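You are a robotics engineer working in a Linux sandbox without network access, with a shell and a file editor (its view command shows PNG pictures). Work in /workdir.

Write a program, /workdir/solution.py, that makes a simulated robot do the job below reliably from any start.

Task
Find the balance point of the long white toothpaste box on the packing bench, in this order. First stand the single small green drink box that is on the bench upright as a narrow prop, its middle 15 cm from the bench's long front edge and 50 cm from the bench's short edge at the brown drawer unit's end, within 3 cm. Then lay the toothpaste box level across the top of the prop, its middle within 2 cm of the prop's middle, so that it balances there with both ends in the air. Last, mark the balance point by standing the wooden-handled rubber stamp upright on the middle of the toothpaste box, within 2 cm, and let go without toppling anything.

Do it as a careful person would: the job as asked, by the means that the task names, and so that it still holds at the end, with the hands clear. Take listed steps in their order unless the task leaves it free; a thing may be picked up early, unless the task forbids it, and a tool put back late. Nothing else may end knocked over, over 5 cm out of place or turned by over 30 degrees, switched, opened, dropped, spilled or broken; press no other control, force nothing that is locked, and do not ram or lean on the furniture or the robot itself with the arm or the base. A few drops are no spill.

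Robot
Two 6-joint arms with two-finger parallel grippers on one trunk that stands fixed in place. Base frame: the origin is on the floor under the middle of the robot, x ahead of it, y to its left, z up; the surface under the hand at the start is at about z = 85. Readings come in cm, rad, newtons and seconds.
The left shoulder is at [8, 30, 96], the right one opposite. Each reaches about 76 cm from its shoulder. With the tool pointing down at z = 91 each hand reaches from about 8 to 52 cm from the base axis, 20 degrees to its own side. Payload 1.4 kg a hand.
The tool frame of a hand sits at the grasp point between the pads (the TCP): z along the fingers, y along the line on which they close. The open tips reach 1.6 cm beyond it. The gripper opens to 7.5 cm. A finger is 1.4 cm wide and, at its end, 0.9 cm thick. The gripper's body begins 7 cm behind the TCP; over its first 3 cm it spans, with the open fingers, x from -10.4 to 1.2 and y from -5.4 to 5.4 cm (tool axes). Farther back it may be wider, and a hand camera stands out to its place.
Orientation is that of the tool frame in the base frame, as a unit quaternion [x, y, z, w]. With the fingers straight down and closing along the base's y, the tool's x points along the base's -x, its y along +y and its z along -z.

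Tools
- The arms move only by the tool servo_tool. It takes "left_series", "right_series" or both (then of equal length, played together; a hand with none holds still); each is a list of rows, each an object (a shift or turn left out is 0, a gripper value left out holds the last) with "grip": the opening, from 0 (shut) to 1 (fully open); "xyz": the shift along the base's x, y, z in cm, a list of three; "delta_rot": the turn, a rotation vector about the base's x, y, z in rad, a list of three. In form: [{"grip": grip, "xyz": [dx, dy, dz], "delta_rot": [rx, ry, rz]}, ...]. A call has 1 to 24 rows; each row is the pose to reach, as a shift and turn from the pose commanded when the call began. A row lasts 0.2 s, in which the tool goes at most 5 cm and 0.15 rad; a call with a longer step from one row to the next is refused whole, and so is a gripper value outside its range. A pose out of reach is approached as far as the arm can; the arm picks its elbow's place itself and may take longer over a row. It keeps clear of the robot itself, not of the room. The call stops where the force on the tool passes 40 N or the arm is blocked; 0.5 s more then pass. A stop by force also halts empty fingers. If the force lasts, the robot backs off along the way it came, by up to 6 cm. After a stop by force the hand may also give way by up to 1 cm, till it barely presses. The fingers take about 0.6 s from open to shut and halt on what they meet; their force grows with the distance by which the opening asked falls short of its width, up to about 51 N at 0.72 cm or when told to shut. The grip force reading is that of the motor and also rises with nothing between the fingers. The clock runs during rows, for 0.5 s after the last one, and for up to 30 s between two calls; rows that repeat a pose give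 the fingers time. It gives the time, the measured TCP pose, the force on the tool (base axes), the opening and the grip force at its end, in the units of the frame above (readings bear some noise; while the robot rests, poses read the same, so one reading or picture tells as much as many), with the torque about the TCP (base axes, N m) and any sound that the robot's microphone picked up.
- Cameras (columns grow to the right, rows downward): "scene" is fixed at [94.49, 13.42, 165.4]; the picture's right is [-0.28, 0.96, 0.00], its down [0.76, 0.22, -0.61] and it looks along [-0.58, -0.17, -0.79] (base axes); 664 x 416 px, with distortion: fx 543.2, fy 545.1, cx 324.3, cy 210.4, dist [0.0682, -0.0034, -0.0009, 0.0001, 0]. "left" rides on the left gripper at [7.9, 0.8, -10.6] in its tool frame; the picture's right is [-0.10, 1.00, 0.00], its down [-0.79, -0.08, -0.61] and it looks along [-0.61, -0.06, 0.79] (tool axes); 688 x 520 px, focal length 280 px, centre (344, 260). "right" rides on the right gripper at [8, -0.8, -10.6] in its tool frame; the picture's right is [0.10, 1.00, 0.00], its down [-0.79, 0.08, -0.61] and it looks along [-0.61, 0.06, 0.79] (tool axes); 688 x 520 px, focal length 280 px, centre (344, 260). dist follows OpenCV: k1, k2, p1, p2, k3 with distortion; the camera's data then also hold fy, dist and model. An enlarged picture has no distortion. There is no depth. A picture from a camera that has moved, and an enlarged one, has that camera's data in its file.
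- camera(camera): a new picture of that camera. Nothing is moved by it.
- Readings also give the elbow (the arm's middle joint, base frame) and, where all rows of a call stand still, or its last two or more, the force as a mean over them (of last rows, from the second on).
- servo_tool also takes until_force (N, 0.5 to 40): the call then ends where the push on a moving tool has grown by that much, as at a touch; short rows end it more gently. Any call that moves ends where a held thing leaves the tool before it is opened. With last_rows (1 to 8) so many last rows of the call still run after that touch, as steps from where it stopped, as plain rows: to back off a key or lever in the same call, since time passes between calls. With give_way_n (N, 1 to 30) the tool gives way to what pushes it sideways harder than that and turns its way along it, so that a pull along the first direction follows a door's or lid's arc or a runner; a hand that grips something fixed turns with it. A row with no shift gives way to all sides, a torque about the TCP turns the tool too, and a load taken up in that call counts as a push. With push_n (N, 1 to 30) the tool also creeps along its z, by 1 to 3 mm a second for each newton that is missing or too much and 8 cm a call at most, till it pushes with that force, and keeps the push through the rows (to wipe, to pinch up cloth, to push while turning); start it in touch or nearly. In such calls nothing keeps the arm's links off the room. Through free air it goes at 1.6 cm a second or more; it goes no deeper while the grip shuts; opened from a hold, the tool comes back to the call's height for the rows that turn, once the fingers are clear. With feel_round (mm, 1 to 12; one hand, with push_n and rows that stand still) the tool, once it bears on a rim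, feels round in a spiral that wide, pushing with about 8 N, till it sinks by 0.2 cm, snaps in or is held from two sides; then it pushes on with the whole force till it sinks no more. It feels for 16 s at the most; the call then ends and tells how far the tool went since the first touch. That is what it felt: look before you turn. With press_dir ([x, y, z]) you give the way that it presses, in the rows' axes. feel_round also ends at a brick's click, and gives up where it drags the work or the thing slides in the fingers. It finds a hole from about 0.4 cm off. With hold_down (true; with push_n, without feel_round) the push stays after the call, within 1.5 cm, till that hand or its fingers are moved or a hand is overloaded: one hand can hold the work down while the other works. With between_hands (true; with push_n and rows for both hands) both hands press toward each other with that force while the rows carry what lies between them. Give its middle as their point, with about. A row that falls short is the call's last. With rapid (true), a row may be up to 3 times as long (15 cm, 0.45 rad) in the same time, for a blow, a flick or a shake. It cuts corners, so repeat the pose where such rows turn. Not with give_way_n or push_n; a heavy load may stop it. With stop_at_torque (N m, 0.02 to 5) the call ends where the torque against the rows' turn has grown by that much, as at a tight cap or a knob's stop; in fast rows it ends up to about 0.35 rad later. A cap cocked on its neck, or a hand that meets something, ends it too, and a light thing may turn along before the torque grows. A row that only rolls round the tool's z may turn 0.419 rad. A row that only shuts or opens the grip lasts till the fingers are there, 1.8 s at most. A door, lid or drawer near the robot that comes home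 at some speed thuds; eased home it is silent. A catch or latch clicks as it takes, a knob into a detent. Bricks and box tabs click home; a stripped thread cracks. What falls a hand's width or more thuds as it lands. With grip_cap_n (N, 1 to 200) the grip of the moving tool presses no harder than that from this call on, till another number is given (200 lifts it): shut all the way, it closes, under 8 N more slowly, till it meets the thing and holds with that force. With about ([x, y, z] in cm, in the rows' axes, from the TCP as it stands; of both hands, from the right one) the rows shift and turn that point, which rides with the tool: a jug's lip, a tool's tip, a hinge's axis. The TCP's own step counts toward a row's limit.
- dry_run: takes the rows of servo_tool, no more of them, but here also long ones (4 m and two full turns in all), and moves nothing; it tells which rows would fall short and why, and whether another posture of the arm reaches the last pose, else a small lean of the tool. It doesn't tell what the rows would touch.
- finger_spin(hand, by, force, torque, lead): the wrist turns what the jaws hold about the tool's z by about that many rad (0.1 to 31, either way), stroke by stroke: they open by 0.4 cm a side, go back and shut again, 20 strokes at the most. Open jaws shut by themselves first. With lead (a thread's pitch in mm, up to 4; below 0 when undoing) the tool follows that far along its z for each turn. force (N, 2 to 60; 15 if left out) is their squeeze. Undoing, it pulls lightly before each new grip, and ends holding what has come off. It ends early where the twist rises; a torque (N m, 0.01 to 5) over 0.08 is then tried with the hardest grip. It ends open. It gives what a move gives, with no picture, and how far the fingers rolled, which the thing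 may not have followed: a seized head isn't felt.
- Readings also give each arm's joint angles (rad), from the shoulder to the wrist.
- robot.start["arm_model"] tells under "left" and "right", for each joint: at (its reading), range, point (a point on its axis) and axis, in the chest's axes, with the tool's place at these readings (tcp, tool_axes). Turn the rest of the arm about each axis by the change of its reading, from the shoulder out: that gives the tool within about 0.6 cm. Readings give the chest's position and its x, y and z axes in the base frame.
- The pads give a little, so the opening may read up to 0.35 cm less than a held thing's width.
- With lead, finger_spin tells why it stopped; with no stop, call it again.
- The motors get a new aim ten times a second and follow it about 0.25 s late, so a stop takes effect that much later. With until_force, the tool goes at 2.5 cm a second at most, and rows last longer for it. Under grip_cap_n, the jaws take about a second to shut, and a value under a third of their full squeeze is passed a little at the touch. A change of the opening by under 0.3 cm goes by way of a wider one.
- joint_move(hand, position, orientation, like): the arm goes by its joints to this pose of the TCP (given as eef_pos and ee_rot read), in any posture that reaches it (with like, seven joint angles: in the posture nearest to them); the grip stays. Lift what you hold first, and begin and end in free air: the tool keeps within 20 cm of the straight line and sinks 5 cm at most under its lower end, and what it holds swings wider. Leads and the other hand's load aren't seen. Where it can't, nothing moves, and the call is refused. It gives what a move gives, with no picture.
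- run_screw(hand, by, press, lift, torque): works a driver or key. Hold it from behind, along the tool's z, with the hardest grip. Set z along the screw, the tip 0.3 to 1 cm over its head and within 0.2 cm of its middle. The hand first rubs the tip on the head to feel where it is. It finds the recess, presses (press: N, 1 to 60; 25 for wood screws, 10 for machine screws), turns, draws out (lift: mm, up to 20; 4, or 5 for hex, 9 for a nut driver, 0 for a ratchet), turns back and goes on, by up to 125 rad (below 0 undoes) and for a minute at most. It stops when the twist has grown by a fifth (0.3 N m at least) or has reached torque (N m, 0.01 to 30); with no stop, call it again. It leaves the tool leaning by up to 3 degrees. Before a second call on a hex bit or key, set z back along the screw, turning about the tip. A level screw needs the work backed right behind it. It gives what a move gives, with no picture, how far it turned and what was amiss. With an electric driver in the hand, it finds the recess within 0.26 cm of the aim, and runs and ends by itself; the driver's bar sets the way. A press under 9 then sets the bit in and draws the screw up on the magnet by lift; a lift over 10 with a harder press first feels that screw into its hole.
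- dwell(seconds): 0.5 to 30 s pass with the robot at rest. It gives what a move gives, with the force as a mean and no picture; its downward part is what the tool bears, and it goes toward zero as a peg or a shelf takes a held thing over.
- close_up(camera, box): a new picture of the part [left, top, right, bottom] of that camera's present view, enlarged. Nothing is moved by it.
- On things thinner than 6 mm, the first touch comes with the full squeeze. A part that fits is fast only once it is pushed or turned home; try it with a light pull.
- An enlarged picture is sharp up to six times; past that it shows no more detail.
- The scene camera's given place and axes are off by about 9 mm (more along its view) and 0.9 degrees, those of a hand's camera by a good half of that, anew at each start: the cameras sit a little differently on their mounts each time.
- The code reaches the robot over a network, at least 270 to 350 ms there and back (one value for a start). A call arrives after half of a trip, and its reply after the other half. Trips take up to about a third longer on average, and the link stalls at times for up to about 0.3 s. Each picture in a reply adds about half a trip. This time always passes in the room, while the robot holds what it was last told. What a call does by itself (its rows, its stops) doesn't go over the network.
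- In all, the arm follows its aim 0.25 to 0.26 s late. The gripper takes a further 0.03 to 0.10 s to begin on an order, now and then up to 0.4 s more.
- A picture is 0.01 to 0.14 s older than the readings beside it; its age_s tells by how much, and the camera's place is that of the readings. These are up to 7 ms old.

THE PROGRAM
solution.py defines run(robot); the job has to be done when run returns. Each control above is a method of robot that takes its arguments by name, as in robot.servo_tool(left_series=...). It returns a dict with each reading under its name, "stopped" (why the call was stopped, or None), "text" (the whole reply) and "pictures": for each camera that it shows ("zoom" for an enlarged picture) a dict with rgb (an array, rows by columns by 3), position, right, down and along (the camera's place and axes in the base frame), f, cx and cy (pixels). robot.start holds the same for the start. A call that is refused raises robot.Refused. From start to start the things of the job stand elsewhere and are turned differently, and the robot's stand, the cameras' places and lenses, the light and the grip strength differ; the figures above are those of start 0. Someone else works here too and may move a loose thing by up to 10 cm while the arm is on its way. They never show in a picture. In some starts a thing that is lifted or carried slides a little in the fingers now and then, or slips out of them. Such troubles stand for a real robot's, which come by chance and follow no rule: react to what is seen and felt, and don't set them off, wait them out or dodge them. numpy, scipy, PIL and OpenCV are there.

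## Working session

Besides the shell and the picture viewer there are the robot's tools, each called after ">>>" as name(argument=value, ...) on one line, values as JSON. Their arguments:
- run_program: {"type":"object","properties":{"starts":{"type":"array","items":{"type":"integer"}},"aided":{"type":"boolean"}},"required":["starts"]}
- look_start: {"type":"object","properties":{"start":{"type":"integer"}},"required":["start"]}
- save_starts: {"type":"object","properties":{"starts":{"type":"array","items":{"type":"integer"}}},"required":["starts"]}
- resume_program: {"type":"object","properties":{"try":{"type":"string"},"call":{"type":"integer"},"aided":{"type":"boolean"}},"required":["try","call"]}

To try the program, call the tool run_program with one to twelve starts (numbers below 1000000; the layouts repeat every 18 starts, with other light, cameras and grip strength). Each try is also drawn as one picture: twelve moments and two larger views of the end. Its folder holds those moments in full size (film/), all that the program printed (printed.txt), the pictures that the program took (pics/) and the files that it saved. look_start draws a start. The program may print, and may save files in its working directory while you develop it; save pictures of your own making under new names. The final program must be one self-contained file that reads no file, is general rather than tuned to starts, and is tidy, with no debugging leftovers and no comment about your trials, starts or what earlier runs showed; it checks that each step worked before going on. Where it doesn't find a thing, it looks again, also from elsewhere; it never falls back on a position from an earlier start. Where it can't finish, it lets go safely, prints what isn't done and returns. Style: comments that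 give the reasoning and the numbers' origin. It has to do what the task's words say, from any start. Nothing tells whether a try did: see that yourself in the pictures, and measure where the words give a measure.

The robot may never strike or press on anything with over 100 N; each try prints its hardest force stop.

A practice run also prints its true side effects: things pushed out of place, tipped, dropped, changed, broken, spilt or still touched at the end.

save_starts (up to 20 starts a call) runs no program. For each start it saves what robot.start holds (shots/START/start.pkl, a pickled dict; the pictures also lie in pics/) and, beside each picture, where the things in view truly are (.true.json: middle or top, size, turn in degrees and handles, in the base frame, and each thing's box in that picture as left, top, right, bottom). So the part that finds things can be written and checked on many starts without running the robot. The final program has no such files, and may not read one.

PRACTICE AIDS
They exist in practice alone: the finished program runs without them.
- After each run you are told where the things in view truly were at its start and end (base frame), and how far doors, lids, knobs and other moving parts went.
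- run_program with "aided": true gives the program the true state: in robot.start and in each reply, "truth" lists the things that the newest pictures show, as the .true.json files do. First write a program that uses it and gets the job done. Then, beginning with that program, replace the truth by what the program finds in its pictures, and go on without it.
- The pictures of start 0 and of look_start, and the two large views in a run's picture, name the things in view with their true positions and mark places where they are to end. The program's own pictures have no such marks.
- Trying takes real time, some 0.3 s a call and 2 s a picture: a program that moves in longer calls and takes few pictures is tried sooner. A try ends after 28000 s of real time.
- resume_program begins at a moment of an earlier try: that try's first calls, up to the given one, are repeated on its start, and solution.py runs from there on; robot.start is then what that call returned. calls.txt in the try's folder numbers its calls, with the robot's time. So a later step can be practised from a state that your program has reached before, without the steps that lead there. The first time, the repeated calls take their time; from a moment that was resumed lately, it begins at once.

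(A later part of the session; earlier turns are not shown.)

```bash
cd /workdir && sed -n '1,/SETBACK/p' runs/012_start9/trace.txt | cut -c1-190 | grep -v "    reach" | head -50
```

```text
[  5  14s]   front (33.8 -0.0 85.0 y0 l0.0)
[  6  14s]   relocate drink box (58.5 -10.1 91.2 y44 l0.0) s0.80 true [59.5, -11.0, 91.2] y-136.0 t0 err [-1.01  0.9   0.05]
[  7  14s]   relocate toothpaste box (53.7 25.7 86.9 y44 l0.1) s0.84 true [55.4, 23.6, 86.9] y-137.0 t0 err [-1.69  2.15 -0.  ]
[  8  14s]   relocate stamp (49.7 -8.6 88.9 y154 l0.1) s0.81 true [51.0, -9.9, 88.9] y-22.0 t0 err [-1.25  1.29  0.  ]
[  8  14s]   relocate pink box (70.9 11.6 90.0 y82 l0.0) s0.78
[  8  14s]   relocate pink box (69.2 27.8 90.0 y94 l0.0) s0.86
[  8  14s]   relocate pink box (70.7 19.8 90.0 y106 l0.0) s0.62
[  8  14s] review 
        drink box (58.3 -9.8 91.3 y44 l0.1) n1 true [59.5, -11.0, 91.2] y-136.0 t0 err [-1.19  1.17  0.05] 
        toothpaste box (53.9 25.4 86.9 y44 l0.1) n1 true [55.4, 23.6, 86.9] y-137.0 t0 err [-1.49  1.75 -0.  ] 
        stamp (49.8 -8.9 88.9 y154 l0.1) n1 true [51.0, -9.9, 88.9] y-22.0 t0 err [-1.15  0.99  0.  ] None
[ 10  14s]   calibrate left True [ 0.15 -0.09 -3.38  7.78  0.83  0.39] [ 1.02 -1.66 -2.61] [1.36 1.33 1.17]
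[ 13  14s]   calibrate right True [-0.04 -0.61  0.99  4.72  1.06  0.35] [ 1.53 -1.63 -2.72] [1.36 1.47 1.01]
[ 16  51s]   end [59.9] None
[ 18  56s]   end [59.9, 59.9] [45.94  9.92 85.  ]
[ 19  62s] PLAN drink box right cost 1.5 tilt 55 to [45.94  9.92 85.  ]
[ 23  68s]   relocate drink box (57.4 -11.0 91.3 y44 l0.3) r0.91 l0.80 s0.80 true [59.5, -11.0, 91.2] y-136.0 t0 err [-2.09 -0.03  0.06]
[ 27  73s]   relocate drink box (57.5 -11.0 91.3 y43 l0.3) r0.91 l0.82 s0.82 true [59.5, -11.0, 91.2] y-136.0 t0 err [-1.99 -0.03  0.05]
[ 34  80s]   relocate drink box (57.6 -10.9 91.3 y43 l0.4) r0.88 l0.80 s0.76 true [59.5, -11.0, 91.2] y-136.0 t0 err [-1.93  0.14  0.06]
[ 38  84s]   relocate drink box (57.7 -10.9 91.3 y43 l0.3) r0.90 l0.78 s0.68 true [59.5, -11.0, 91.2] y-136.0 t0 err [-1.84  0.14  0.06]
[ 41  93s] picked width 3.62
[ 44  93s]   held (57.7 -10.9 94.5 y44 l1.0) r0.92 l0.82 s0.81 grasp [1.89 0.05 1.45] true [59.4, -11.0, 94.5] yNone tNone err [-1.74  0.07 -0.02]
[ 50 103s]   held (46.5 10.5 96.1 y43 l1.1) r0.91 l0.83 s0.82 grasp [1.91 0.03 1.41] true [48.4, 10.2, 95.5] yNone tNone err [-1.91  0.27  0.62]
[ 54 107s]   held (46.8 10.5 93.8 y44 l0.6) r0.92 l0.83 s0.79 grasp [1.91 0.03 1.39] true [48.7, 10.2, 93.1] yNone tNone err [-1.89  0.27  0.67]
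[ 54 107s]   lined up 2.5 [-0.23  0.07  2.52]
[ 59 112s]   held (47.0 10.4 92.1 y45 l0.6) r0.91 l0.86 s0.83 grasp [1.89 0.03 1.39] true [49.0, 10.1, 91.4] yNone tNone err [-2.01  0.34  0.7 ]
[ 59 112s]   lined up 1.0 [-0.08 -0.06  0.85]
[ 63 119s]   lowered gap 0.42
[ 67 120s]   held (47.3 10.5 91.9 y45 l0.8) r0.90 l0.82 s0.75 grasp [1.92 0.03 1.32] true [49.2, 10.2, 91.2] yNone tNone err [-1.94  0.31  0.67]
[ 74 130s]   held (47.4 10.6 92.9 y44 l0.6) r0.91 l0.83 s0.80 grasp [ 1.91 -0.01  1.37] true [49.3, 10.3, 92.2] yNone tNone err [-1.87  0.3   0.7 ]
[ 80 137s]   held (47.1 10.6 92.4 y45 l0.5) r0.92 l0.86 s0.81 grasp [ 1.87 -0.02  1.4 ] true [49.1, 10.3, 91.8] yNone tNone err [-2.    0.33  0.62]
[ 80 137s]   lined up 1.0 [-0.06 -0.04  1.17]
[ 85 146s]   lowered gap 0.44
[ 89 147s]   held (47.2 10.9 91.9 y45 l0.3) r0.89 l0.83 s0.77 grasp [1.89 0.   1.34] true [49.2, 10.5, 91.2] yNone tNone err [-1.98  0.36  0.67]
[ 95 155s]   held (47.1 10.9 92.5 y45 l0.5) r0.92 l0.84 s0.82 grasp [ 1.9  -0.03  1.37] true [49.1, 10.6, 91.8] yNone tNone err [-2.01  0.34  0.67]
[ 95 155s]   lined up 1.0 [-0.06  0.19  1.22]
[100 163s]   lowered gap 0.47
[104 164s]   held (47.0 10.9 91.9 y45 l0.0) r0.91 l0.85 s0.77 grasp [ 1.89 -0.03  1.36] true [49.0, 10.5, 91.2] yNone tNone err [-1.99  0.39  0.67]
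[109 172s]   held (46.8 10.6 92.5 y45 l1.4) r0.93 l0.84 s0.86 grasp [ 1.92 -0.06  1.34] true [48.8, 10.2, 91.8] yNone tNone err [-1.98  0.44  0.65]
[115 178s]   held (47.3 10.8 92.6 y44 l0.4) r0.92 l0.84 s0.82 grasp [ 1.94 -0.08  1.33] true [49.3, 10.4, 92.0] yNone tNone err [-2.03  0.35  0.59]
[115 178s]   lined up 1.0 [ 0.11 -0.08  1.34]
[115 178s] SETBACK the drink box would not come to rest
```

```bash
cd /workdir; ls; ls runs; wc -l src/*.py dev/*.py; cat src/a_base.py src/b_kinds.py
```

```text
dev
pics
runs
shots
solution.py
src
start0
view
002_start0
003_start0
004_start0
005_start0
006_start0
007_start1
007_start12
007_start2
007_start8
009_start0
010_start0
011_start1
011_start2
011_start3
011_start5
012_start10
012_start11
012_start12
012_start13
012_start14
012_start15
012_start16
012_start4
012_start6
012_start7
012_start8
012_start9
   177 src/a_base.py
   198 src/b_kinds.py
   230 src/c_vision.py
   128 src/d_arm.py
   280 src/e_world.py
   203 src/f_plan.py
   343 src/g_job.py
    16 dev/ana1.py
    20 dev/ana2.py
    33 dev/camerr.py
    10 dev/camerr2.py
    50 dev/col.py
    16 dev/edge0.py
    50 dev/fing.py
    32 dev/kin.py
  1559 dev/main.py
    12 dev/mont.py
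     7 dev/ov.py
    10 dev/summ.py
    21 dev/t_home.py
    32 dev/t_plan.py
    17 dev/t_scene.py
    81 dev/tail.py
    10 dev/tile.py
    30 dev/util.py
   100 dev/vis0.py
  3665 total
"""Stand the drink box as a prop, balance the toothpaste box on it, stand the stamp on top.

Units are cm and rad; a pose is a 4 x 4 matrix in the base frame unless its name says otherwise.

The arms' readings and the cameras' given places are off by more than the job allows, so all that
is seen goes into one least-squares estimate (World): outlines of known size are fitted to the
pictures, and the things' poses, the scene camera's error and the arms' joint offsets are solved
together. The job itself is a loop: look, take the first step that does not hold yet, plan it, do it.
"""
import itertools
from collections import namedtuple

import cv2
import numpy as np
from scipy.spatial import ConvexHull

BENCH_Z = 85.0                      # the surface under the hands, from the robot's description
FROM_FRONT, FROM_END = 15.0, 50.0   # the prop's place, from the task
OPEN = 7.5                          # the gripper's full opening
HANDS = ("left", "right")
X, Y, Z = np.eye(3)
DEG = np.pi / 180


# ---------------------------------------------------------------------------------- geometry

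def rotation(vector):
    return cv2.Rodrigues(np.asarray(vector, float))[0]


def rotvec(matrix):
    return cv2.Rodrigues(np.ascontiguousarray(matrix))[0].ravel()


def unit(v):
    return v / (np.linalg.norm(v, axis=-1, keepdims=True) + 1e-12)


def wrap(angle):
    return (angle + np.pi) % (2 * np.pi) - np.pi


def ramp(value, low, high):
    return np.clip((value - low) / (high - low), 0, 1)


def grid(*axes):
    return np.array(list(itertools.product(*axes)), float)


def span(half, step):
    """Evenly spaced values from -half to half, zero among them."""
    return step * np.arange(-int(half / step + 1e-6), int(half / step + 1e-6) + 1)


def pose(turn=np.eye(3), place=(0, 0, 0)):
    T = np.eye(4)
    T[:3, :3], T[:3, 3] = turn, place
    return T


def inverse(T):
    return pose(T[:3, :3].T, -T[:3, :3].T @ T[:3, 3])


def apply(T, points):
    return np.asarray(points) @ T[:3, :3].T + T[:3, 3]


def nudge(T, shift=(0, 0, 0), turn=(0, 0, 0)):
    """T shifted, and turned about its own origin; both in base axes."""
    return pose(rotation(turn) @ T[:3, :3], T[:3, 3] + shift)


def twists_about(point):
    """Maps a small (shift, turn about point) to the same motion as (shift, turn about the origin)."""
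    M = np.eye(6)
    M[:3, 3:] = np.cross(point, np.eye(3)).T
    return M


def lean(T):
    """Angle of a pose's z axis from the vertical."""
    return np.arccos(np.clip(T[2, 2], -1, 1))


def aside(a, b):
    """Horizontal distance between two poses."""
    return np.linalg.norm(a[:2, 3] - b[:2, 3])


def apart(a, b):
    """Distance and angle between two poses."""
    return np.linalg.norm(a[:3, 3] - b[:3, 3]), np.linalg.norm(rotvec(a[:3, :3] @ b[:3, :3].T))


def tool_pose(point, heading, tilt):
    """The fingers close along a level line and point `tilt` from straight down toward `heading`."""
    return pose(rotation(heading * Z) @ rotation(-tilt * Y) @ np.diag([-1.0, 1.0, -1.0]), point)


class Solid:
    """A convex body: its corners, and planes [n, d] with n . p + d <= 0 inside."""

    def __init__(self, corners, planes=None):
        self.corners = np.asarray(corners, float)
        self.planes = np.unique(ConvexHull(corners).equations.round(6), axis=0) if planes is None else planes

    @staticmethod
    def box(size, middle=(0, 0, 0)):
        half, normals = np.divide(size, 2), np.vstack([np.eye(3), -np.eye(3)])
        corners = grid(*[(-h, h) for h in half]) + middle
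        return Solid(corners, np.c_[normals, -np.tile(half, 2) - normals @ np.asarray(middle, float)])

    @staticmethod
    def bar(a, b, width):
        along = unit(b - a)
        across = unit(np.cross(along, Z + 0.01 * X))
        frame = pose(np.c_[along, across, np.cross(along, across)], (a + b) / 2)
        return Solid.box((np.linalg.norm(b - a) + width, width, width)).at(frame)

    def at(self, T):
        return Solid(apply(T, self.corners), self.planes @ inverse(T))

    def skin(self, step=1.5):
        """Points about `step` apart all over the surface."""
        points = []
        for triangle in self.corners[ConvexHull(self.corners).simplices]:
            n = int(np.linalg.norm(triangle - np.roll(triangle, 1, 0), axis=1).max() / step * 2) + 1
            points += [np.array([i, j, n - i - j]) @ triangle / n for i in range(n + 1) for j in range(n + 1 - i)]
        points = np.vstack([self.corners, points])
        return np.vstack([self.corners, points[np.unique((points / step).round(), axis=0, return_index=True)[1]]])

    def entry(self, eye, rays):
        """How many ray lengths from the eye each ray enters the solid; infinite where it misses."""
        slope = rays @ self.planes[:, :3].T
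        crossing = -(self.planes[:, :3] @ eye + self.planes[:, 3]) / np.where(abs(slope) < 1e-9, 1e-9, slope)
        enter = np.where(slope <= -1e-9, crossing, -np.inf).max(-1)
        leave = np.where(slope > -1e-9, crossing, np.inf).min(-1)
        return np.where((enter < leave) & (leave > 0), enter, np.inf)


def distances(points, solids):
    """Lower bounds of the distances from the solids (rows) to the points (columns); below zero inside."""
    if not solids:
        return np.full((1, len(points)), np.inf)
    planes = np.vstack([solid.planes for solid in solids])
    firsts = np.cumsum([0] + [len(solid.planes) for solid in solids[:-1]])
    return np.maximum.reduceat(planes[:, :3] @ points.T + planes[:, 3:], firsts)


class Unknown:
    """Numbers to be estimated, expected near zero with the spread `sigma`."""

    def __init__(self, sigma):
        self.sigma = np.array(sigma, float)
        self.x = np.zeros(len(self.sigma))


class Node(Unknown):
    """An estimated pose: a first guess, and an unknown shift and turn from it."""

    def __init__(self, guess, sigma):
        super().__init__(sigma)
        self.guess = guess

    def pose(self):
        return nudge(self.guess, self.x[:3], self.x[3:])

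    def motions(self):
        """Each unknown that the pose hangs on, with the motion that it gives to the pose."""
        return [(self, twists_about(self.guess[:3, 3] + self.x[:3]))]


def spread(sideways, up, tilt, yaw):
    return [sideways, sideways, up, tilt * DEG, tilt * DEG, yaw * DEG]


# ------------------------------------------------------------------------ what things look like

# What an eye should see of a thing, in the thing's frame: points on its edges with the edges' directions;
# the outward direction where the thing's own colour ends at that edge (else zero); and points that
# should (inside) and should not (outside) have that colour.
Marks = namedtuple("Marks", "points along outward inside outside")


def box_marks(size, eye, step, middle=np.zeros(3)):
    """Edge points of a box with their directions and, on its silhouette, outward directions."""
    half, eye = np.divide(size, 2), eye - middle
    rows = []
    for a, signs in itertools.product(range(3), itertools.product((-1, 1), repeat=2)):
        others = [k for k in range(3) if k != a]
        faces_seen = np.sum(signs * eye[others] > half[others])
        if faces_seen:
            # The edges are rounded by 1 to 2 mm, so they show slightly inside the box, and not at its corners.
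            points = np.zeros((max(3, int(size[a] / step)), 3))
            points[:, a] = np.linspace(-1, 1, len(points)) * (half[a] - 0.35)
            points[:, others] = signs * (half[others] - 0.05)
            along = np.tile(np.eye(3)[a], (len(points), 1))
            outward = unit(np.cross(along, points - eye))
            outward *= np.sign(outward[:, others] @ signs)[:, None] * (faces_seen == 1)
            rows.append(np.hstack([points + middle, along, outward]))
    return np.hsplit(np.vstack(rows), 3) if rows else [np.zeros((0, 3))] * 3


def face_points(size, eye, shares, middle=np.zeros(3), axes=range(3)):
    """Points on the faces that the eye sees; `shares` gives their places along each axis, from -1 to 1."""
    half, eye = np.divide(size, 2), eye - middle
    faces = [grid(*[[np.sign(eye[a])] if k == a else shares[k] for k in range(3)]) * half + middle
             for a in axes if abs(eye[a]) - half[a] > 0.2 * np.linalg.norm(eye)]
    return np.vstack(faces) if faces else np.zeros((0, 3))


class Carton:
    """A box of one colour, standing on its x-y face.

    Colours are given as hue (direction, degrees) and chroma (length) of (log R/G, log B/G) relative to the
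    bench's grey, which cancels each camera's brightness and colour cast. `hue` is (middle, half width) and
    `chroma` the range over which the colour goes from doubtful to certain, both read off the cameras' pictures.
    """
    period, yaw_step = np.pi, 9 * DEG   # it looks alike after half a turn; steps move a corner by about 0.5 cm
    colour_reach = 0.0                  # how far from an inside point its colour may lie
    pass_mark = 0.5                     # true outlines score 0.55 to 0.9, false ones less than this

    def __init__(self, name, size, hue, chroma, weight=0.0, squeeze=0.0):
        self.name, self.size, self.hue, self.chroma = name, np.array(size), hue, chroma
        self.weight, self.squeeze = weight, squeeze
        self.solids = self.body()
        self.skin = np.vstack([solid.skin() for solid in self.solids])

    def body(self):
        return [Solid.box(self.size)]

    def rests(self):
        """The turns, apart from yaw, in which it can rest on a level surface; the proper one first."""
        return [np.eye(3), rotation(np.pi / 2 * Y), rotation(np.pi / 2 * Y) @ rotation(np.pi / 2 * Z)]

    def grips(self, turn):
        """Where to take it when it is turned so: points and closing lines in its own frame, widths and costs."""
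        # Above the middle, so that it hangs upright by itself and the hand's camera stays clear of the bench.
        # Across its narrow side, the open fingers have the more room.
        return [(height * Z, np.eye(3)[k], self.size[k], 1.0 - k) for k in (0, 1) if abs(turn[2, k]) < 0.3
                for height in ([2.5] if abs(turn[2, 2]) > 0.7 else [2.5, 0.5])]

    def drop(self, turn):
        """How far the lowest point lies below the middle."""
        return -(self.skin @ turn[2, :3]).min()

    def likeness(self, colour):
        a, b = colour[..., 1], colour[..., 2]
        off_hue = abs(wrap(np.arctan2(b, a) - self.hue[0] * DEG)) / DEG
        return ramp(np.hypot(a, b), *self.chroma) * ramp(-off_hue, -1.5 * self.hue[1], -self.hue[1])

    def marks(self, eye):
        points, along, outward = box_marks(self.size, eye, 0.5)
        inside = face_points(self.size, eye, [(-0.7, 0, 0.7), (-0.7, 0, 0.7), np.linspace(-0.88, 0.88, 6)])
        return Marks(points, along, outward, inside, (points + 0.7 * outward)[outward.any(1)][::2])


class StripedCarton(Carton):
    """A long white box, told from the pale bench by the blue stripes along its four long edges."""
    yaw_step, colour_reach, pass_mark = 3 * DEG, 0.3, 0.55

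    def rests(self):
        return [np.eye(3), rotation(np.pi / 2 * X)]

    def grips(self, turn):
        # Best at its middle, where its weight does not turn it in the fingers.
        return [(x * X, np.eye(3)[k], self.size[k], abs(x)) for k in (1, 2) if abs(turn[2, k]) < 0.3 for x in (0, -2, 2)]

    def marks(self, eye):
        points, along, outward = box_marks(self.size, eye, 0.6)
        ends = box_marks(self.size, eye, 0.3)
        long, short = along[:, 0] > 0, ends[1][:, 0] == 0
        rim = long & outward.any(1)     # between two faces that are both seen the stripes hide the edge
        beyond = np.vstack([np.c_[np.full(long.sum(), x), points[long, 1:]][::8] for x in (-10.2, 10.2)])
        white = face_points(self.size, eye, [(-0.9, -0.7, 0.7, 0.9), (0,), (0,)], axes=(1, 2))
        stripes = points[long] if len(white) else points[:0]    # seen end on, it shows none
        return Marks(np.vstack([points[rim], ends[0][short]]), np.vstack([along[rim], ends[1][short]]),
                     np.vstack([outward[rim], 0 * ends[2][short]]), stripes,
                     np.vstack([(points + 0.9 * outward)[rim][::3], beyond, white, white]))


class Stamp(Carton):
    """A wooden block on a rubber plate, with a turned handle; measured on enlarged side views."""
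    yaw_step = 12 * DEG
    BLOCK, BLOCK_MIDDLE = np.array([6.1, 3.1, 1.7]), np.array([0, 0, -2.7])
    HANDLE = np.array([(0.86, -1.85), (0.72, -0.7), (0.69, -0.1), (0.86, 0.5), (1.26, 1.3), (1.49, 2.0), (1.5, 2.5),
                       (1.3, 3.1), (0.8, 3.58), (0.05, 3.88)])     # (radius, height above the stamp's middle)
    KNOB = np.array([0, 0, 2.25])

    def body(self):
        ring = np.array([(np.cos(a), np.sin(a)) for a in np.arange(8) * np.pi / 4])
        neck, knob = [Solid(np.vstack([np.c_[r * ring, np.full(8, z)] for r, z in self.HANDLE[rows]]))
                      for rows in ([0, 2], [2, 5, 7, 9])]
        return [Solid.box((6.2, 3.2, 2.05), (0, 0, -2.875)), neck, knob]

    def rests(self):
        # Upright; on the block's long side, the handle level; on the block's end, tipped till the knob touches.
        return [np.eye(3), rotation(np.pi / 2 * Y) @ rotation(np.pi / 2 * Z), rotation(111 * DEG * Y)]

    def grips(self, turn):
        # The knob is round, so any level line across the handle will do.
        lines = [rotation(angle * Z) @ X for angle in np.arange(0, 180, 15) * DEG]
        return [(self.KNOB, line, 2 * self.HANDLE[:, 0].max(), 0.0) for line in lines if abs(turn[2] @ line) < 0.15]

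    def marks(self, eye):
        block = box_marks(self.BLOCK, eye, 0.35, self.BLOCK_MIDDLE)
        rim = block[2].any(1)
        # The handle's silhouette: on each circle of its profile, where the surface normal is square to the view.
        shares = np.linspace(0, 1, 3, endpoint=False)[:, None, None] + 1 / 6
        r, z = (self.HANDLE[:-1] + shares * np.diff(self.HANDLE, axis=0)).reshape(-1, 2).T
        dr, dz = np.tile(np.diff(self.HANDLE, axis=0), (3, 1)).T
        cosine = (r - dr / dz * (z - eye[2])) / (np.hypot(*eye[:2]) + 1e-6)
        r, z, dr, dz, cosine = [np.tile(v[abs(cosine) < 1], 2) for v in (r, z, dr, dz, cosine)]
        angle = np.arctan2(eye[1], eye[0]) + np.repeat([1, -1], len(r) // 2) * np.arccos(cosine)
        radial = np.c_[np.cos(angle), np.sin(angle), 0 * angle]
        handle, normal = r[:, None] * radial + z[:, None] * Z, unit(dz[:, None] * radial - dr[:, None] * Z)
        points = np.vstack([block[0][rim], handle])
        along = np.vstack([block[1][rim], unit(np.cross(normal, handle - eye))])
        outward = np.vstack([block[2][rim], normal])
        # Wood in front of wood shows no edge: keep the points just beside which the view passes the stamp by.
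        free = np.all([np.isinf(s.entry(eye, points + 0.3 * outward - eye)) for s in self.solids[1:]], axis=0)
        free[rim.sum():] &= np.isinf(self.solids[0].entry(eye, (handle + 0.2 * normal - eye)))
        points, along, outward = points[free], along[free], outward[free]
        knob = self.KNOB + 1.4 * unit(eye - self.KNOB) + grid(*[(-0.6, 0.6)] * 3)
        inside = np.vstack([knob, knob, np.outer([-1.2, -0.4, 0.4, 1.1], Z) + 0.7 * unit(eye * [1, 1, 0]),
                            face_points(self.BLOCK, eye, [(-0.8, -0.4, 0.4, 0.8), (-0.6, 0.6), (0.4,)], self.BLOCK_MIDDLE)])
        return Marks(points, along, outward, inside, (points + 0.6 * outward)[::2])


class OpenFingers:
    """The two open fingers as their own hand's camera sees them, in the tool frame."""
    colour_reach, pass_mark = 0.0, 0.5
    # One finger's silhouette, traced in hand-camera pictures: back edge, tip, outer edge; y from the pad's face.
    TRACE = np.array([(-3.77, 0, -3.1), (-0.99, -0.02, 0.92), (0.32, -0.02, 1.6), (0.66, 0.22, 1.58),
                      (0.88, 0.6, -1.54), (0.94, 1.4, -3.58), (1.0, 2.03, -5.28)])

    def likeness(self, colour):
        return ramp(-colour[..., 0], 0.3, 0.6)      # the fingers are less than half as bright as the bench

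    def marks(self, eye):
        rows = []
        for side, (a, b, n) in itertools.product((-1, 1), zip(self.TRACE, self.TRACE[1:], (12, 6, 3, 8, 6, 4))):
            points = (a + np.outer((np.arange(n) + 0.5) / n, b - a) + OPEN / 2 * Y) * [1, side, 1]
            along = np.tile(unit((b - a) * [1, side, 1]), (n, 1))
            rows.append(np.hstack([points, along, side * unit(np.cross(along, points - eye))]))
        points, along, outward = np.hsplit(np.vstack(rows), 3)
        return Marks(points, along, outward, points - 0.15 * outward, points + 0.25 * outward)


class BenchEdge:
    """One edge of the bench's top: a line through its frame's origin, of which a stretch is looked at."""
    colour_reach, pass_mark = 0.0, 0.45

    def __init__(self, along, stretch):
        self.along, self.stretch = along, stretch

    def likeness(self, colour):
        return np.zeros(colour.shape[:-1], np.float32)

    def marks(self, eye):
        points = np.outer(np.arange(*self.stretch, 0.7), self.along)
        return Marks(points, np.tile(self.along, (len(points), 1)), 0 * points, points[:0], points[:0])


# Sizes are measured on enlarged pictures, weights (N) from the arm's sag. The drink box is soft: it is
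# squeezed flatter by 2 mm at a grip of 11 N and dents at the full one. The other two are stiff.
DRINK = Carton("drink box", (5.3, 4.0, 12.5), hue=(-121, 24), chroma=(0.04, 0.09), weight=2.6, squeeze=12)
PASTE = StripedCarton("toothpaste box", (18.5, 4.2, 3.8), hue=(128, 24), chroma=(0.05, 0.14), weight=1.2, squeeze=25)
STAMP = Stamp("stamp", (6.2, 3.2, 7.8), hue=(-48, 12), chroma=(0.14, 0.26), weight=0.4, squeeze=25)
PINK = Carton("pink box", (8.5, 5.8, 10.0), hue=(18, 24), chroma=(0.05, 0.10))  # the nearest of the other goods
FINGERS = OpenFingers()
# The robot faces the bench's front edge; seen from there, the brown drawer unit stands off the left end.
FRONT_EDGE, END_EDGE = BenchEdge(Y, (-48, 44)), BenchEdge(X, (2 - FROM_FRONT, 36 - FROM_FRONT))
```

```bash
cd /workdir; cat src/c_vision.py src/d_arm.py
```

```text
# ---------------------------------------------------------------------------- fitting to pictures

def read(image, pixels):
    return cv2.remap(image, np.atleast_2d(pixels[..., 0]).astype(np.float32),
                     np.atleast_2d(pixels[..., 1]).astype(np.float32), cv2.INTER_LINEAR,
                     borderMode=cv2.BORDER_REPLICATE).reshape(pixels.shape[:-1] + image.shape[2:])


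def given_pose(picture):
    axes = np.c_[picture["right"], picture["down"], picture["along"]]
    return pose(rotation(rotvec(axes)), picture["position"])


class Lens:
    """A pinhole camera; `camera` is the estimate of its pose."""

    def __init__(self, camera, f, centre):
        self.camera, self.f, self.centre = camera, f, centre

    def pixels(self, points):
        """Pixel places of points that are given in the camera's frame."""
        return self.f * points[..., :2] / np.maximum(points[..., 2:], 0.1) + self.centre - 0.5

    def rays(self, pixels):
        return np.concatenate([(pixels + 0.5 - self.centre) / self.f, np.ones(pixels.shape[:-1] + (1,))], -1)

    def normals(self, points, along):
        tangent = unit(self.pixels(points + 0.02 * along) - self.pixels(points))
        return tangent[..., ::-1] * [-1, 1]


class View(Lens):
    """One picture, free of distortion. `robot` are the robot's solids that may hide things in it."""
    COARSE = 4      # pixels to a cell of the depth map of what hides things

    def __init__(self, picture, camera, robot):
        super().__init__(camera, picture["f"], np.array([picture["cx"], picture["cy"]], float))
        self.rgb = picture["rgb"]
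        if picture.get("dist") is not None:
            ideal = np.array([[self.f, 0, self.centre[0]], [0, self.f, self.centre[1]], [0, 0, 1]])
            real = ideal.copy()
            real[1, 1] = picture.get("fy", self.f)
            self.rgb = cv2.undistort(self.rgb, real, np.array(picture["dist"], float), None, ideal)
        self.robot, self.size = robot, np.array(self.rgb.shape[1::-1])
        log = np.log(cv2.GaussianBlur(self.rgb.astype(np.float32), (0, 0), 0.9) + 6)
        self.colour = np.dstack([log.mean(2), log[..., 0] - log[..., 1], log[..., 2] - log[..., 1]])
        # Shadows change brightness alone, so a change of chroma counts for more as an edge.
        self.contrast = self.colour * np.float32([1, 2.5, 2.5])
        self.grey, self.cache = np.zeros(3, np.float32), {}

    def cover(self, solids):
        """A coarse map of the depth at which the robot or these solids end the view, with a margin round them."""
        cells = (np.dstack(np.meshgrid(*[np.arange(-(-n // self.COARSE)) for n in self.size])) + 0.5) * self.COARSE
        rays, depth = self.rays(cells - 0.5), np.full(cells.shape[:2], 1e6, np.float32)
        to_camera = inverse(self.camera.pose())
        for solid in self.robot + solids:
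            solid = solid.at(to_camera)
            if solid.corners[:, 2].max() > 0:
                corners = np.clip(self.pixels(solid.corners), 0, self.size) / self.COARSE
                (left, top), (right, bottom) = corners.min(0).astype(int), np.ceil(corners.max(0)).astype(int)
                part = np.s_[top:bottom, left:right]
                depth[part] = np.minimum(depth[part], solid.entry(np.zeros(3), rays[part]))
        return cv2.erode(depth, np.ones((3, 3)))

    def sees(self, points, cover):
        """Which points (camera's frame) lie within the picture and in front of the cover."""
        pixels = self.pixels(points)
        within = (pixels > 3).all(-1) & (pixels < self.size - 4).all(-1) & (points[..., 2] > 1.5)
        cells = (pixels * within[..., None] / self.COARSE).astype(int)
        return within & (points[..., 2] < cover[cells[..., 1], cells[..., 0]] + 0.4)

    def likeness(self, kind, reach=0):
        """For each pixel, how surely the kind's colour lies within `reach` pixels of it."""
        if (kind, reach) not in self.cache:
            image = kind.likeness(self.colour - self.grey).astype(np.float32)
            self.cache[kind, reach] = cv2.dilate(image, np.ones((2 * reach + 1,) * 2))
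        return self.cache[kind, reach]

    def edges(self, shrink):
        """For 12 directions of the normal, how surely such an edge lies within about two pixels of the shrunk picture."""
        if shrink not in self.cache:
            small = cv2.resize(self.contrast, None, fx=1 / shrink, fy=1 / shrink, interpolation=cv2.INTER_AREA)
            dx, dy = (cv2.Sobel(small, cv2.CV_32F, *order) / 8 for order in ((1, 0), (0, 1)))
            xx, xy, yy = (dx * dx).sum(2), (dx * dy).sum(2), (dy * dy).sum(2)
            maps = []
            for angle in np.arange(12) * np.pi / 12:
                c, s = np.cos(angle), np.sin(angle)
                across = np.sqrt(abs(c * c * xx + 2 * c * s * xy + s * s * yy))
                strength = np.maximum(across - 2 * np.sqrt(abs(xx + yy - across ** 2)), 0).astype(np.float32)
                maps.append(cv2.GaussianBlur(cv2.dilate(strength / (strength + 0.03), np.ones((3, 3))), (0, 0), 1))
            self.cache[shrink] = np.array(maps)
        return self.cache[shrink]


def marks_in(view, kind, T):
    """The marks of a thing at pose T, in the camera's frame; and that pose in the camera's frame."""
    relative = inverse(view.camera.pose()) @ T
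    marks, turn = kind.marks(inverse(relative)[:3, 3]), relative[:3, :3].T
    return Marks(apply(relative, marks.points), marks.along @ turn, marks.outward @ turn,
                 apply(relative, marks.inside), apply(relative, marks.outside)), relative


def colour_match(view, kind, cover, inside, outside, doubt=0):
    """Mean likeness inside less that outside. `doubt` more points count as misses, to the harm of hidden poses."""
    depth = np.median(inside[..., 2])
    reach = int(np.clip(kind.colour_reach * view.f / max(depth, 1), 0, 12) + 0.5)
    means = []
    for points, image in ((inside, view.likeness(kind, reach)), (outside, view.likeness(kind))):
        seen = view.sees(points, cover)
        values = read(image, view.pixels(points)) if points.size else seen
        means.append((values * seen).sum(-1) / (seen.sum(-1) + doubt + 1e-6))
    return means[0] - means[1]


def rate(view, kind, marks, cover, moved, shrink):
    """Rough scores of many poses at once; `moved` takes n points to their (poses x n) places."""
    points, maps = moved(marks.points), view.edges(shrink)
    normals = view.normals(marks.points, marks.along)
    direction = np.round(np.arctan2(normals[:, 1], normals[:, 0]) / np.pi * 12).astype(int) % 12
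    seen = view.sees(points, cover)
    cells = ((view.pixels(points) + 0.5) * seen[..., None] / shrink).astype(int)
    cells = np.minimum(cells, np.array(maps.shape[:0:-1]) - 1)
    edge = (maps[direction, cells[..., 1], cells[..., 0]] * seen).sum(1) / (seen.sum(1) + 0.25 * seen.shape[1] + 1)
    if not len(marks.inside):
        return edge
    return edge + colour_match(view, kind, cover, moved(marks.inside), moved(marks.outside), 0.25 * len(marks.inside))


class Sighting:
    """A kind's outline at a node's pose, matched to the nearest edges within `window` cm in one view."""

    def __init__(self, view, kind, node, cover, window):
        self.lens, self.kind, self.node = Lens(view.camera, view.f, view.centre), kind, node
        marks, relative = marks_in(view, kind, node.pose())
        seen = view.sees(marks.points, cover)
        self.share, self.score = seen.mean() if len(seen) else 0.0, 0.0
        self.usable = seen.sum() >= 12
        if not self.usable:
            return
        points, outward = marks.points[seen], marks.outward[seen]
        pixels, normals = view.pixels(points), view.normals(points, marks.along[seen])
        per_cm = view.f / points[:, 2]
        # Across each edge point, the step in colour over 1.4 mm (three pixels at least), averaged along the edge.
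        offsets = np.outer(window * per_cm + 1.5, np.linspace(-1, 1, 33))
        places = pixels[:, None] + offsets[..., None] * normals[:, None]
        half = (np.maximum(1.5, 0.07 * per_cm)[:, None] * normals)[:, None]
        step = np.mean([read(view.contrast, places + half + k * half[..., ::-1] * [-1, 1])
                        - read(view.contrast, places - half + k * half[..., ::-1] * [-1, 1]) for k in (-1.5, 0, 1.5)], 0)
        step = np.linalg.norm(step, axis=2)
        peak = np.zeros(step.shape, bool)
        peak[:, 1:-1] = (step[:, 1:-1] >= step[:, 2:]) & (step[:, 1:-1] >= step[:, :-2])
        strength = peak * step / (step + 0.07)      # a step of 7 % is about the faintest that stands out of the grain
        # Where the thing's colour should end, an edge counts fully only if it does; that passes over shadows and print.
        side = np.sign(np.sum((view.pixels(points + 0.02 * outward) - pixels) * normals, 1))[:, None]
        fall = side * (read(view.likeness(kind), places - 1.3 * half) - read(view.likeness(kind), places + 1.3 * half))
        strength *= np.where(side == 0, 1, 0.5 + 0.5 * np.clip(2.5 * fall, -0.5, 1))
        strength *= np.exp(-np.linspace(-1, 1, 33) ** 2)
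        best = np.arange(len(points)), strength.argmax(1)
        self.points, self.found, self.normals = apply(inverse(relative), points), places[best], normals
        # An edge is good to 0.7 pixels and 0.6 mm; neighbours err alike, so all count as about 16 independent points.
        self.noise = np.hypot(0.7, 0.06 * per_cm)
        self.weight = strength[best] ** 2 * min(1, 16 / len(points)) / self.noise ** 2
        self.edge = strength[best].mean()
        self.colour = colour_match(view, kind, cover, marks.inside, marks.outside) if len(marks.inside) else self.edge
        self.score = np.sqrt(self.edge * max(self.colour, 0))

    @property
    def good(self):
        return self.score > self.kind.pass_mark and self.share > 0.3

    @property
    def merit(self):
        return self.score * self.share ** 0.25

    def equations(self, leniency):
        """Normal equations for a small motion of the thing (shift, turn about the origin), outliers weighted down."""
        camera, world = self.lens.camera.pose(), apply(self.node.pose(), self.points)
        points = apply(inverse(camera), world)
        miss = np.sum((self.found - self.lens.pixels(points)) * self.normals, 1)
        gradient = np.c_[self.normals, -np.sum(self.normals * points[:, :2], 1) / points[:, 2]]
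        gradient = gradient * self.lens.f / points[:, 2:] @ camera[:3, :3].T
        jacobian = np.hstack([gradient, np.cross(world, gradient)])
        weighted = jacobian.T * self.weight / (1 + (miss / (leniency * self.noise)) ** 2)
        return weighted @ jacobian, weighted @ miss


def solve(sightings, leniencies, only=False):
    """Gauss-Newton steps on the unknowns behind these sightings (or only on the things'), one step for each leniency."""
    for leniency in leniencies:
        motions = [{} for _ in sightings]   # of each thing relative to the camera that saw it
        for s, motion in zip(sightings, motions):
            for u, M in s.node.motions() + ([] if only else [(u, -M) for u, M in s.lens.camera.motions()]):
                motion[u] = motion.get(u, 0) + M
        unknowns = list(dict.fromkeys(u for motion in motions for u in motion))
        first = {u: 6 * k for k, u in enumerate(unknowns)}
        sigma, now = np.concatenate([u.sigma for u in unknowns]), np.concatenate([u.x for u in unknowns])
        H, b = np.diag(sigma ** -2), -now / sigma ** 2
        for sighting, motion in zip(sightings, motions):
            columns, M = np.concatenate([first[u] + np.arange(6) for u in motion]), np.hstack(list(motion.values()))
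            H6, b6 = sighting.equations(leniency)
            H[np.ix_(columns, columns)] += M.T @ H6 @ M
            b[columns] += M.T @ b6
        for u, change in zip(unknowns, np.linalg.solve(H, b).reshape(-1, 6)):
            u.x = u.x + change


def refine(view, kind, T, sigma, cover):
    """Pull an outline from pose T onto the picture's edges, in ever narrower windows."""
    node = Node(T, sigma)
    for window in (0.7, 0.55, 0.4, 0.3, 0.2):
        sighting = Sighting(view, kind, node, cover, window)
        if not sighting.usable:
            return sighting
        solve([sighting], (12 * window, 6 * window), only=True)
    return Sighting(view, kind, node, cover, 0.15)


def search(view, kind, poses, shifts, sigma, cover, tries=3):
    """Rate each of the poses at each of the shifts, refine the best few, and give the best sighting."""
    in_camera = shifts @ view.camera.pose()[:3, :3]
    depth = max((inverse(view.camera.pose()) @ poses[0])[2, 3], 8)
    shrink = max(1.0, round(0.17 * view.f / depth * 2) / 2)     # about 1.7 mm a pixel, to suit shifts 4 to 5 mm apart
    rated = []
    for T in poses:
        scores = rate(view, kind, marks_in(view, kind, T)[0], cover, lambda p: p + in_camera[:, None], shrink)
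        rated.append((scores.max(), nudge(T, shifts[scores.argmax()])))
    rated.sort(key=lambda pair: -pair[0])
    return max((refine(view, kind, T, sigma, cover) for _, T in rated[:tries]), key=lambda s: s.merit)


# ------------------------------------------------------------------------------------- the arms

class Arm:
    """Kinematics, shape and state of one arm. Joint vectors are as the motors read them."""
    # N cm per rad, fitted to how far the joints give under a held load.
    STIFFNESS = np.array([8000, 8000, 8000, 1000, 1000, 1000])
    FINGER = [(0.7, 0, 1.6), (0.7, 0.3, 1.6), (0.2, 0, 1.6), (-1, 0, 0.9), (-1, 0.3, 0.9), (1, 2.05, -5.3),
              (-6.5, 0, -7), (-6.5, 2, -7), (1.2, 0, -7), (1.2, 2, -7)]     # round OpenFingers.TRACE, up to the body
    LINK = 9.0      # the links and wrist motors are no thicker than this

    def __init__(self, start, hand):
        model, chest = start["arm_model"][hand], np.array(start["chest position"])
        self.hand, self.side = hand, 1 if hand == "left" else -1
        self.real = [k for k, axis in enumerate(model["axis"]) if np.any(axis)]    # one entry is a placeholder
        self.zero, self.limits = np.array(model["at"])[self.real], np.array(model["range"])[self.real]
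        self.points, self.axes = np.array(model["point"])[self.real] + chest, unit(np.array(model["axis"])[self.real])
        self.tool = pose(rotation(rotvec(np.array(model["tool_axes"]).T)), model["tcp"] + chest)
        # The readings are off by 2 to 6 degrees in all, most of it in the wrist.
        self.offsets = Unknown(np.array([0.8, 1.8, 1.8, 2.5, 2, 2.5]) * DEG)
        self.shot, self.held, self.grasp = None, None, None     # the latest Shot; the held Thing; its pose in the tool
        self.borne = 0.0                                        # the weight that the command allows for
        self.read(start)
        self.given_mount = inverse(self.chain(self.joints)[0]) @ given_pose(start["pictures"][hand])
        self.mount = self.given_mount
        self.fingers = [Solid(np.array(self.FINGER) * [1, side, 1]) for side in (-1, 1)]
        # The gripper's body as described, its motor, and the camera with its stalk as the pictures show them.
        self.parts = [Solid.box((11.6, 11.6, 3.5), (-4.6, 0, -8.75)), Solid.box((7, 7, 10), (-4.4, 0, -15.5)),
                      Solid.box((11.4, 3, 4.4), (4.7, self.mount[1, 3], -11.9))]
        self.finger_skins = [finger.skin() for finger in self.fingers]
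        self.part_skin = np.vstack([part.skin(2.0) for part in self.parts])

    def read(self, reply):
        self.joints = np.array(reply[self.hand + "_joint angles"])[self.real]
        self.opening = reply[self.hand + "_gripper_width"]

    def chain(self, angles):
        """The tool's pose, and a point on and the direction of each joint's axis."""
        R, t, points, axes = np.eye(3), np.zeros(3), [], []
        for point, axis, angle in zip(self.points, self.axes, angles - self.zero):
            points.append(R @ point + t)
            axes.append(R @ axis)
            R = R @ rotation(axis * angle)
            t = points[-1] - R @ point
        return pose(R, t) @ self.tool, np.array(points), np.array(axes)

    def pose(self, joints=None):
        """Where the tool truly is at these joint readings (or the present ones), as well as is known."""
        T = self.chain((self.joints if joints is None else joints) + self.offsets.x)[0]
        return nudge(T, self.shot.x[:3], self.shot.x[3:]) if self.shot else T

    def solve(self, T, seed=None, margin=0.12):
        """Joint readings that bring the tool to T, `margin` within their ranges; None if there are none."""
        if self.shot:
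            T = nudge(T, -self.shot.x[:3], -self.shot.x[3:])
        low, high = self.limits[:, 0] + margin, self.limits[:, 1] - margin
        low[2] += 3 * margin    # a nearly straight elbow cannot lift, and a command past the reach is cut short
        joints = (self.zero if seed is None else seed).copy()
        for _ in range(25):
            now, points, axes = self.chain(joints + self.offsets.x)
            error = np.r_[(T[:3, 3] - now[:3, 3]) / 20, rotvec(T[:3, :3] @ now[:3, :3].T)]
            if np.linalg.norm(error) < 5e-4:
                return joints
            J = np.vstack([np.cross(axes, now[:3, 3] - points).T / 20, axes.T])
            change = np.linalg.solve(J.T @ J + 1e-3 * np.eye(6), J.T @ error)
            before, joints = joints, np.clip(joints + change * min(1, 0.6 / abs(change).max()), low, high)
            if abs(joints - before).max() < 0.02 * np.linalg.norm(error):   # stuck at a limit
                break
        return None

    def droop(self, joints, weight):
        """What to add to a command so that the soft joints carry this weight (N) at the fingers."""
        T, points, axes = self.chain(joints)
        return weight * np.cross(axes, T[:3, 3] - points)[:, 2] / self.STIFFNESS

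    def strain(self, joints):
        """A cost that grows as the joints near their limits, where no room is left for corrections."""
        room = np.minimum(joints - self.limits[:, 0], self.limits[:, 1] - joints) - [0, 0, 0.4, 0, 0, 0]
        return 4 * np.sum(np.maximum(0, 0.7 - room) ** 2) + 0.1 * np.sum((joints - self.limits.mean(1))[3:] ** 2)

    def solids(self, for_own_camera=False):
        T, points = self.pose(), self.chain(self.joints + self.offsets.x)[1]
        hand = [f.at(pose(place=side * self.opening / 2 * Y)) for f, side in zip(self.fingers, (-1, 1))]
        hand = [solid.at(T) for solid in hand + self.parts[:2 if for_own_camera else 3]]
        return hand if for_own_camera else hand + [Solid.bar(a, b, self.LINK) for a, b in zip(points[1:], points[2:])]

    def skin(self, joints, opening):
        """The tool's pose, points on the fingers, points on the rest of the hand, and points along the links' middles."""
        T, points = self.pose(joints), self.chain(joints + self.offsets.x)[1]
        fingers = np.vstack([skin + side * opening / 2 * Y for skin, side in zip(self.finger_skins, (-1, 1))])
        links = np.vstack([np.linspace(a, b, 6) for a, b in zip(points[2:], points[3:])])
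        return T, apply(T, fingers), apply(T, self.part_skin), links


class Shot(Unknown):
    """The pose of a hand's camera at one stop of the arm. Its own unknown is what the joint offsets leave over."""

    def __init__(self, arm):
        # Measured against fitted camera poses: about 2 mm and 0.3 degrees, and twice that under a load.
        super().__init__(np.array(spread(0.2, 0.2, 0.3, 0.3)) * (2 if arm.held else 1))
        self.arm, self.joints, self.mount = arm, arm.joints.copy(), arm.mount

    def tool(self):
        return nudge(self.arm.chain(self.joints + self.arm.offsets.x)[0], self.x[:3], self.x[3:])

    def pose(self):
        return self.tool() @ self.mount

    def motions(self):
        T, points, axes = self.arm.chain(self.joints + self.arm.offsets.x)
        return [(self, twists_about(T[:3, 3])), (self.arm.offsets, np.vstack([np.cross(points, axes).T, axes.T]))]


class Hold(Unknown):
    """The pose of a held thing at one Shot. The pads centre and square it; it can slide between them and turn about them."""

    def __init__(self, shot, guess):
        super().__init__([1.0, 0.12, 1.0, 2.5 * DEG, 5 * DEG, 2.5 * DEG])
        self.shot, self.guess = shot, pose(guess[:3, :3], guess[:3, 3] * [1, 0, 1])

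    def grasp(self):
        return nudge(self.guess, self.x[:3], self.x[3:])

    def pose(self):
        return self.shot.tool() @ self.grasp()

    def motions(self):
        return [(self, twists_about(self.pose()[:3, 3]) @ np.kron(np.eye(2), self.shot.tool()[:3, :3]))] + self.shot.motions()
```

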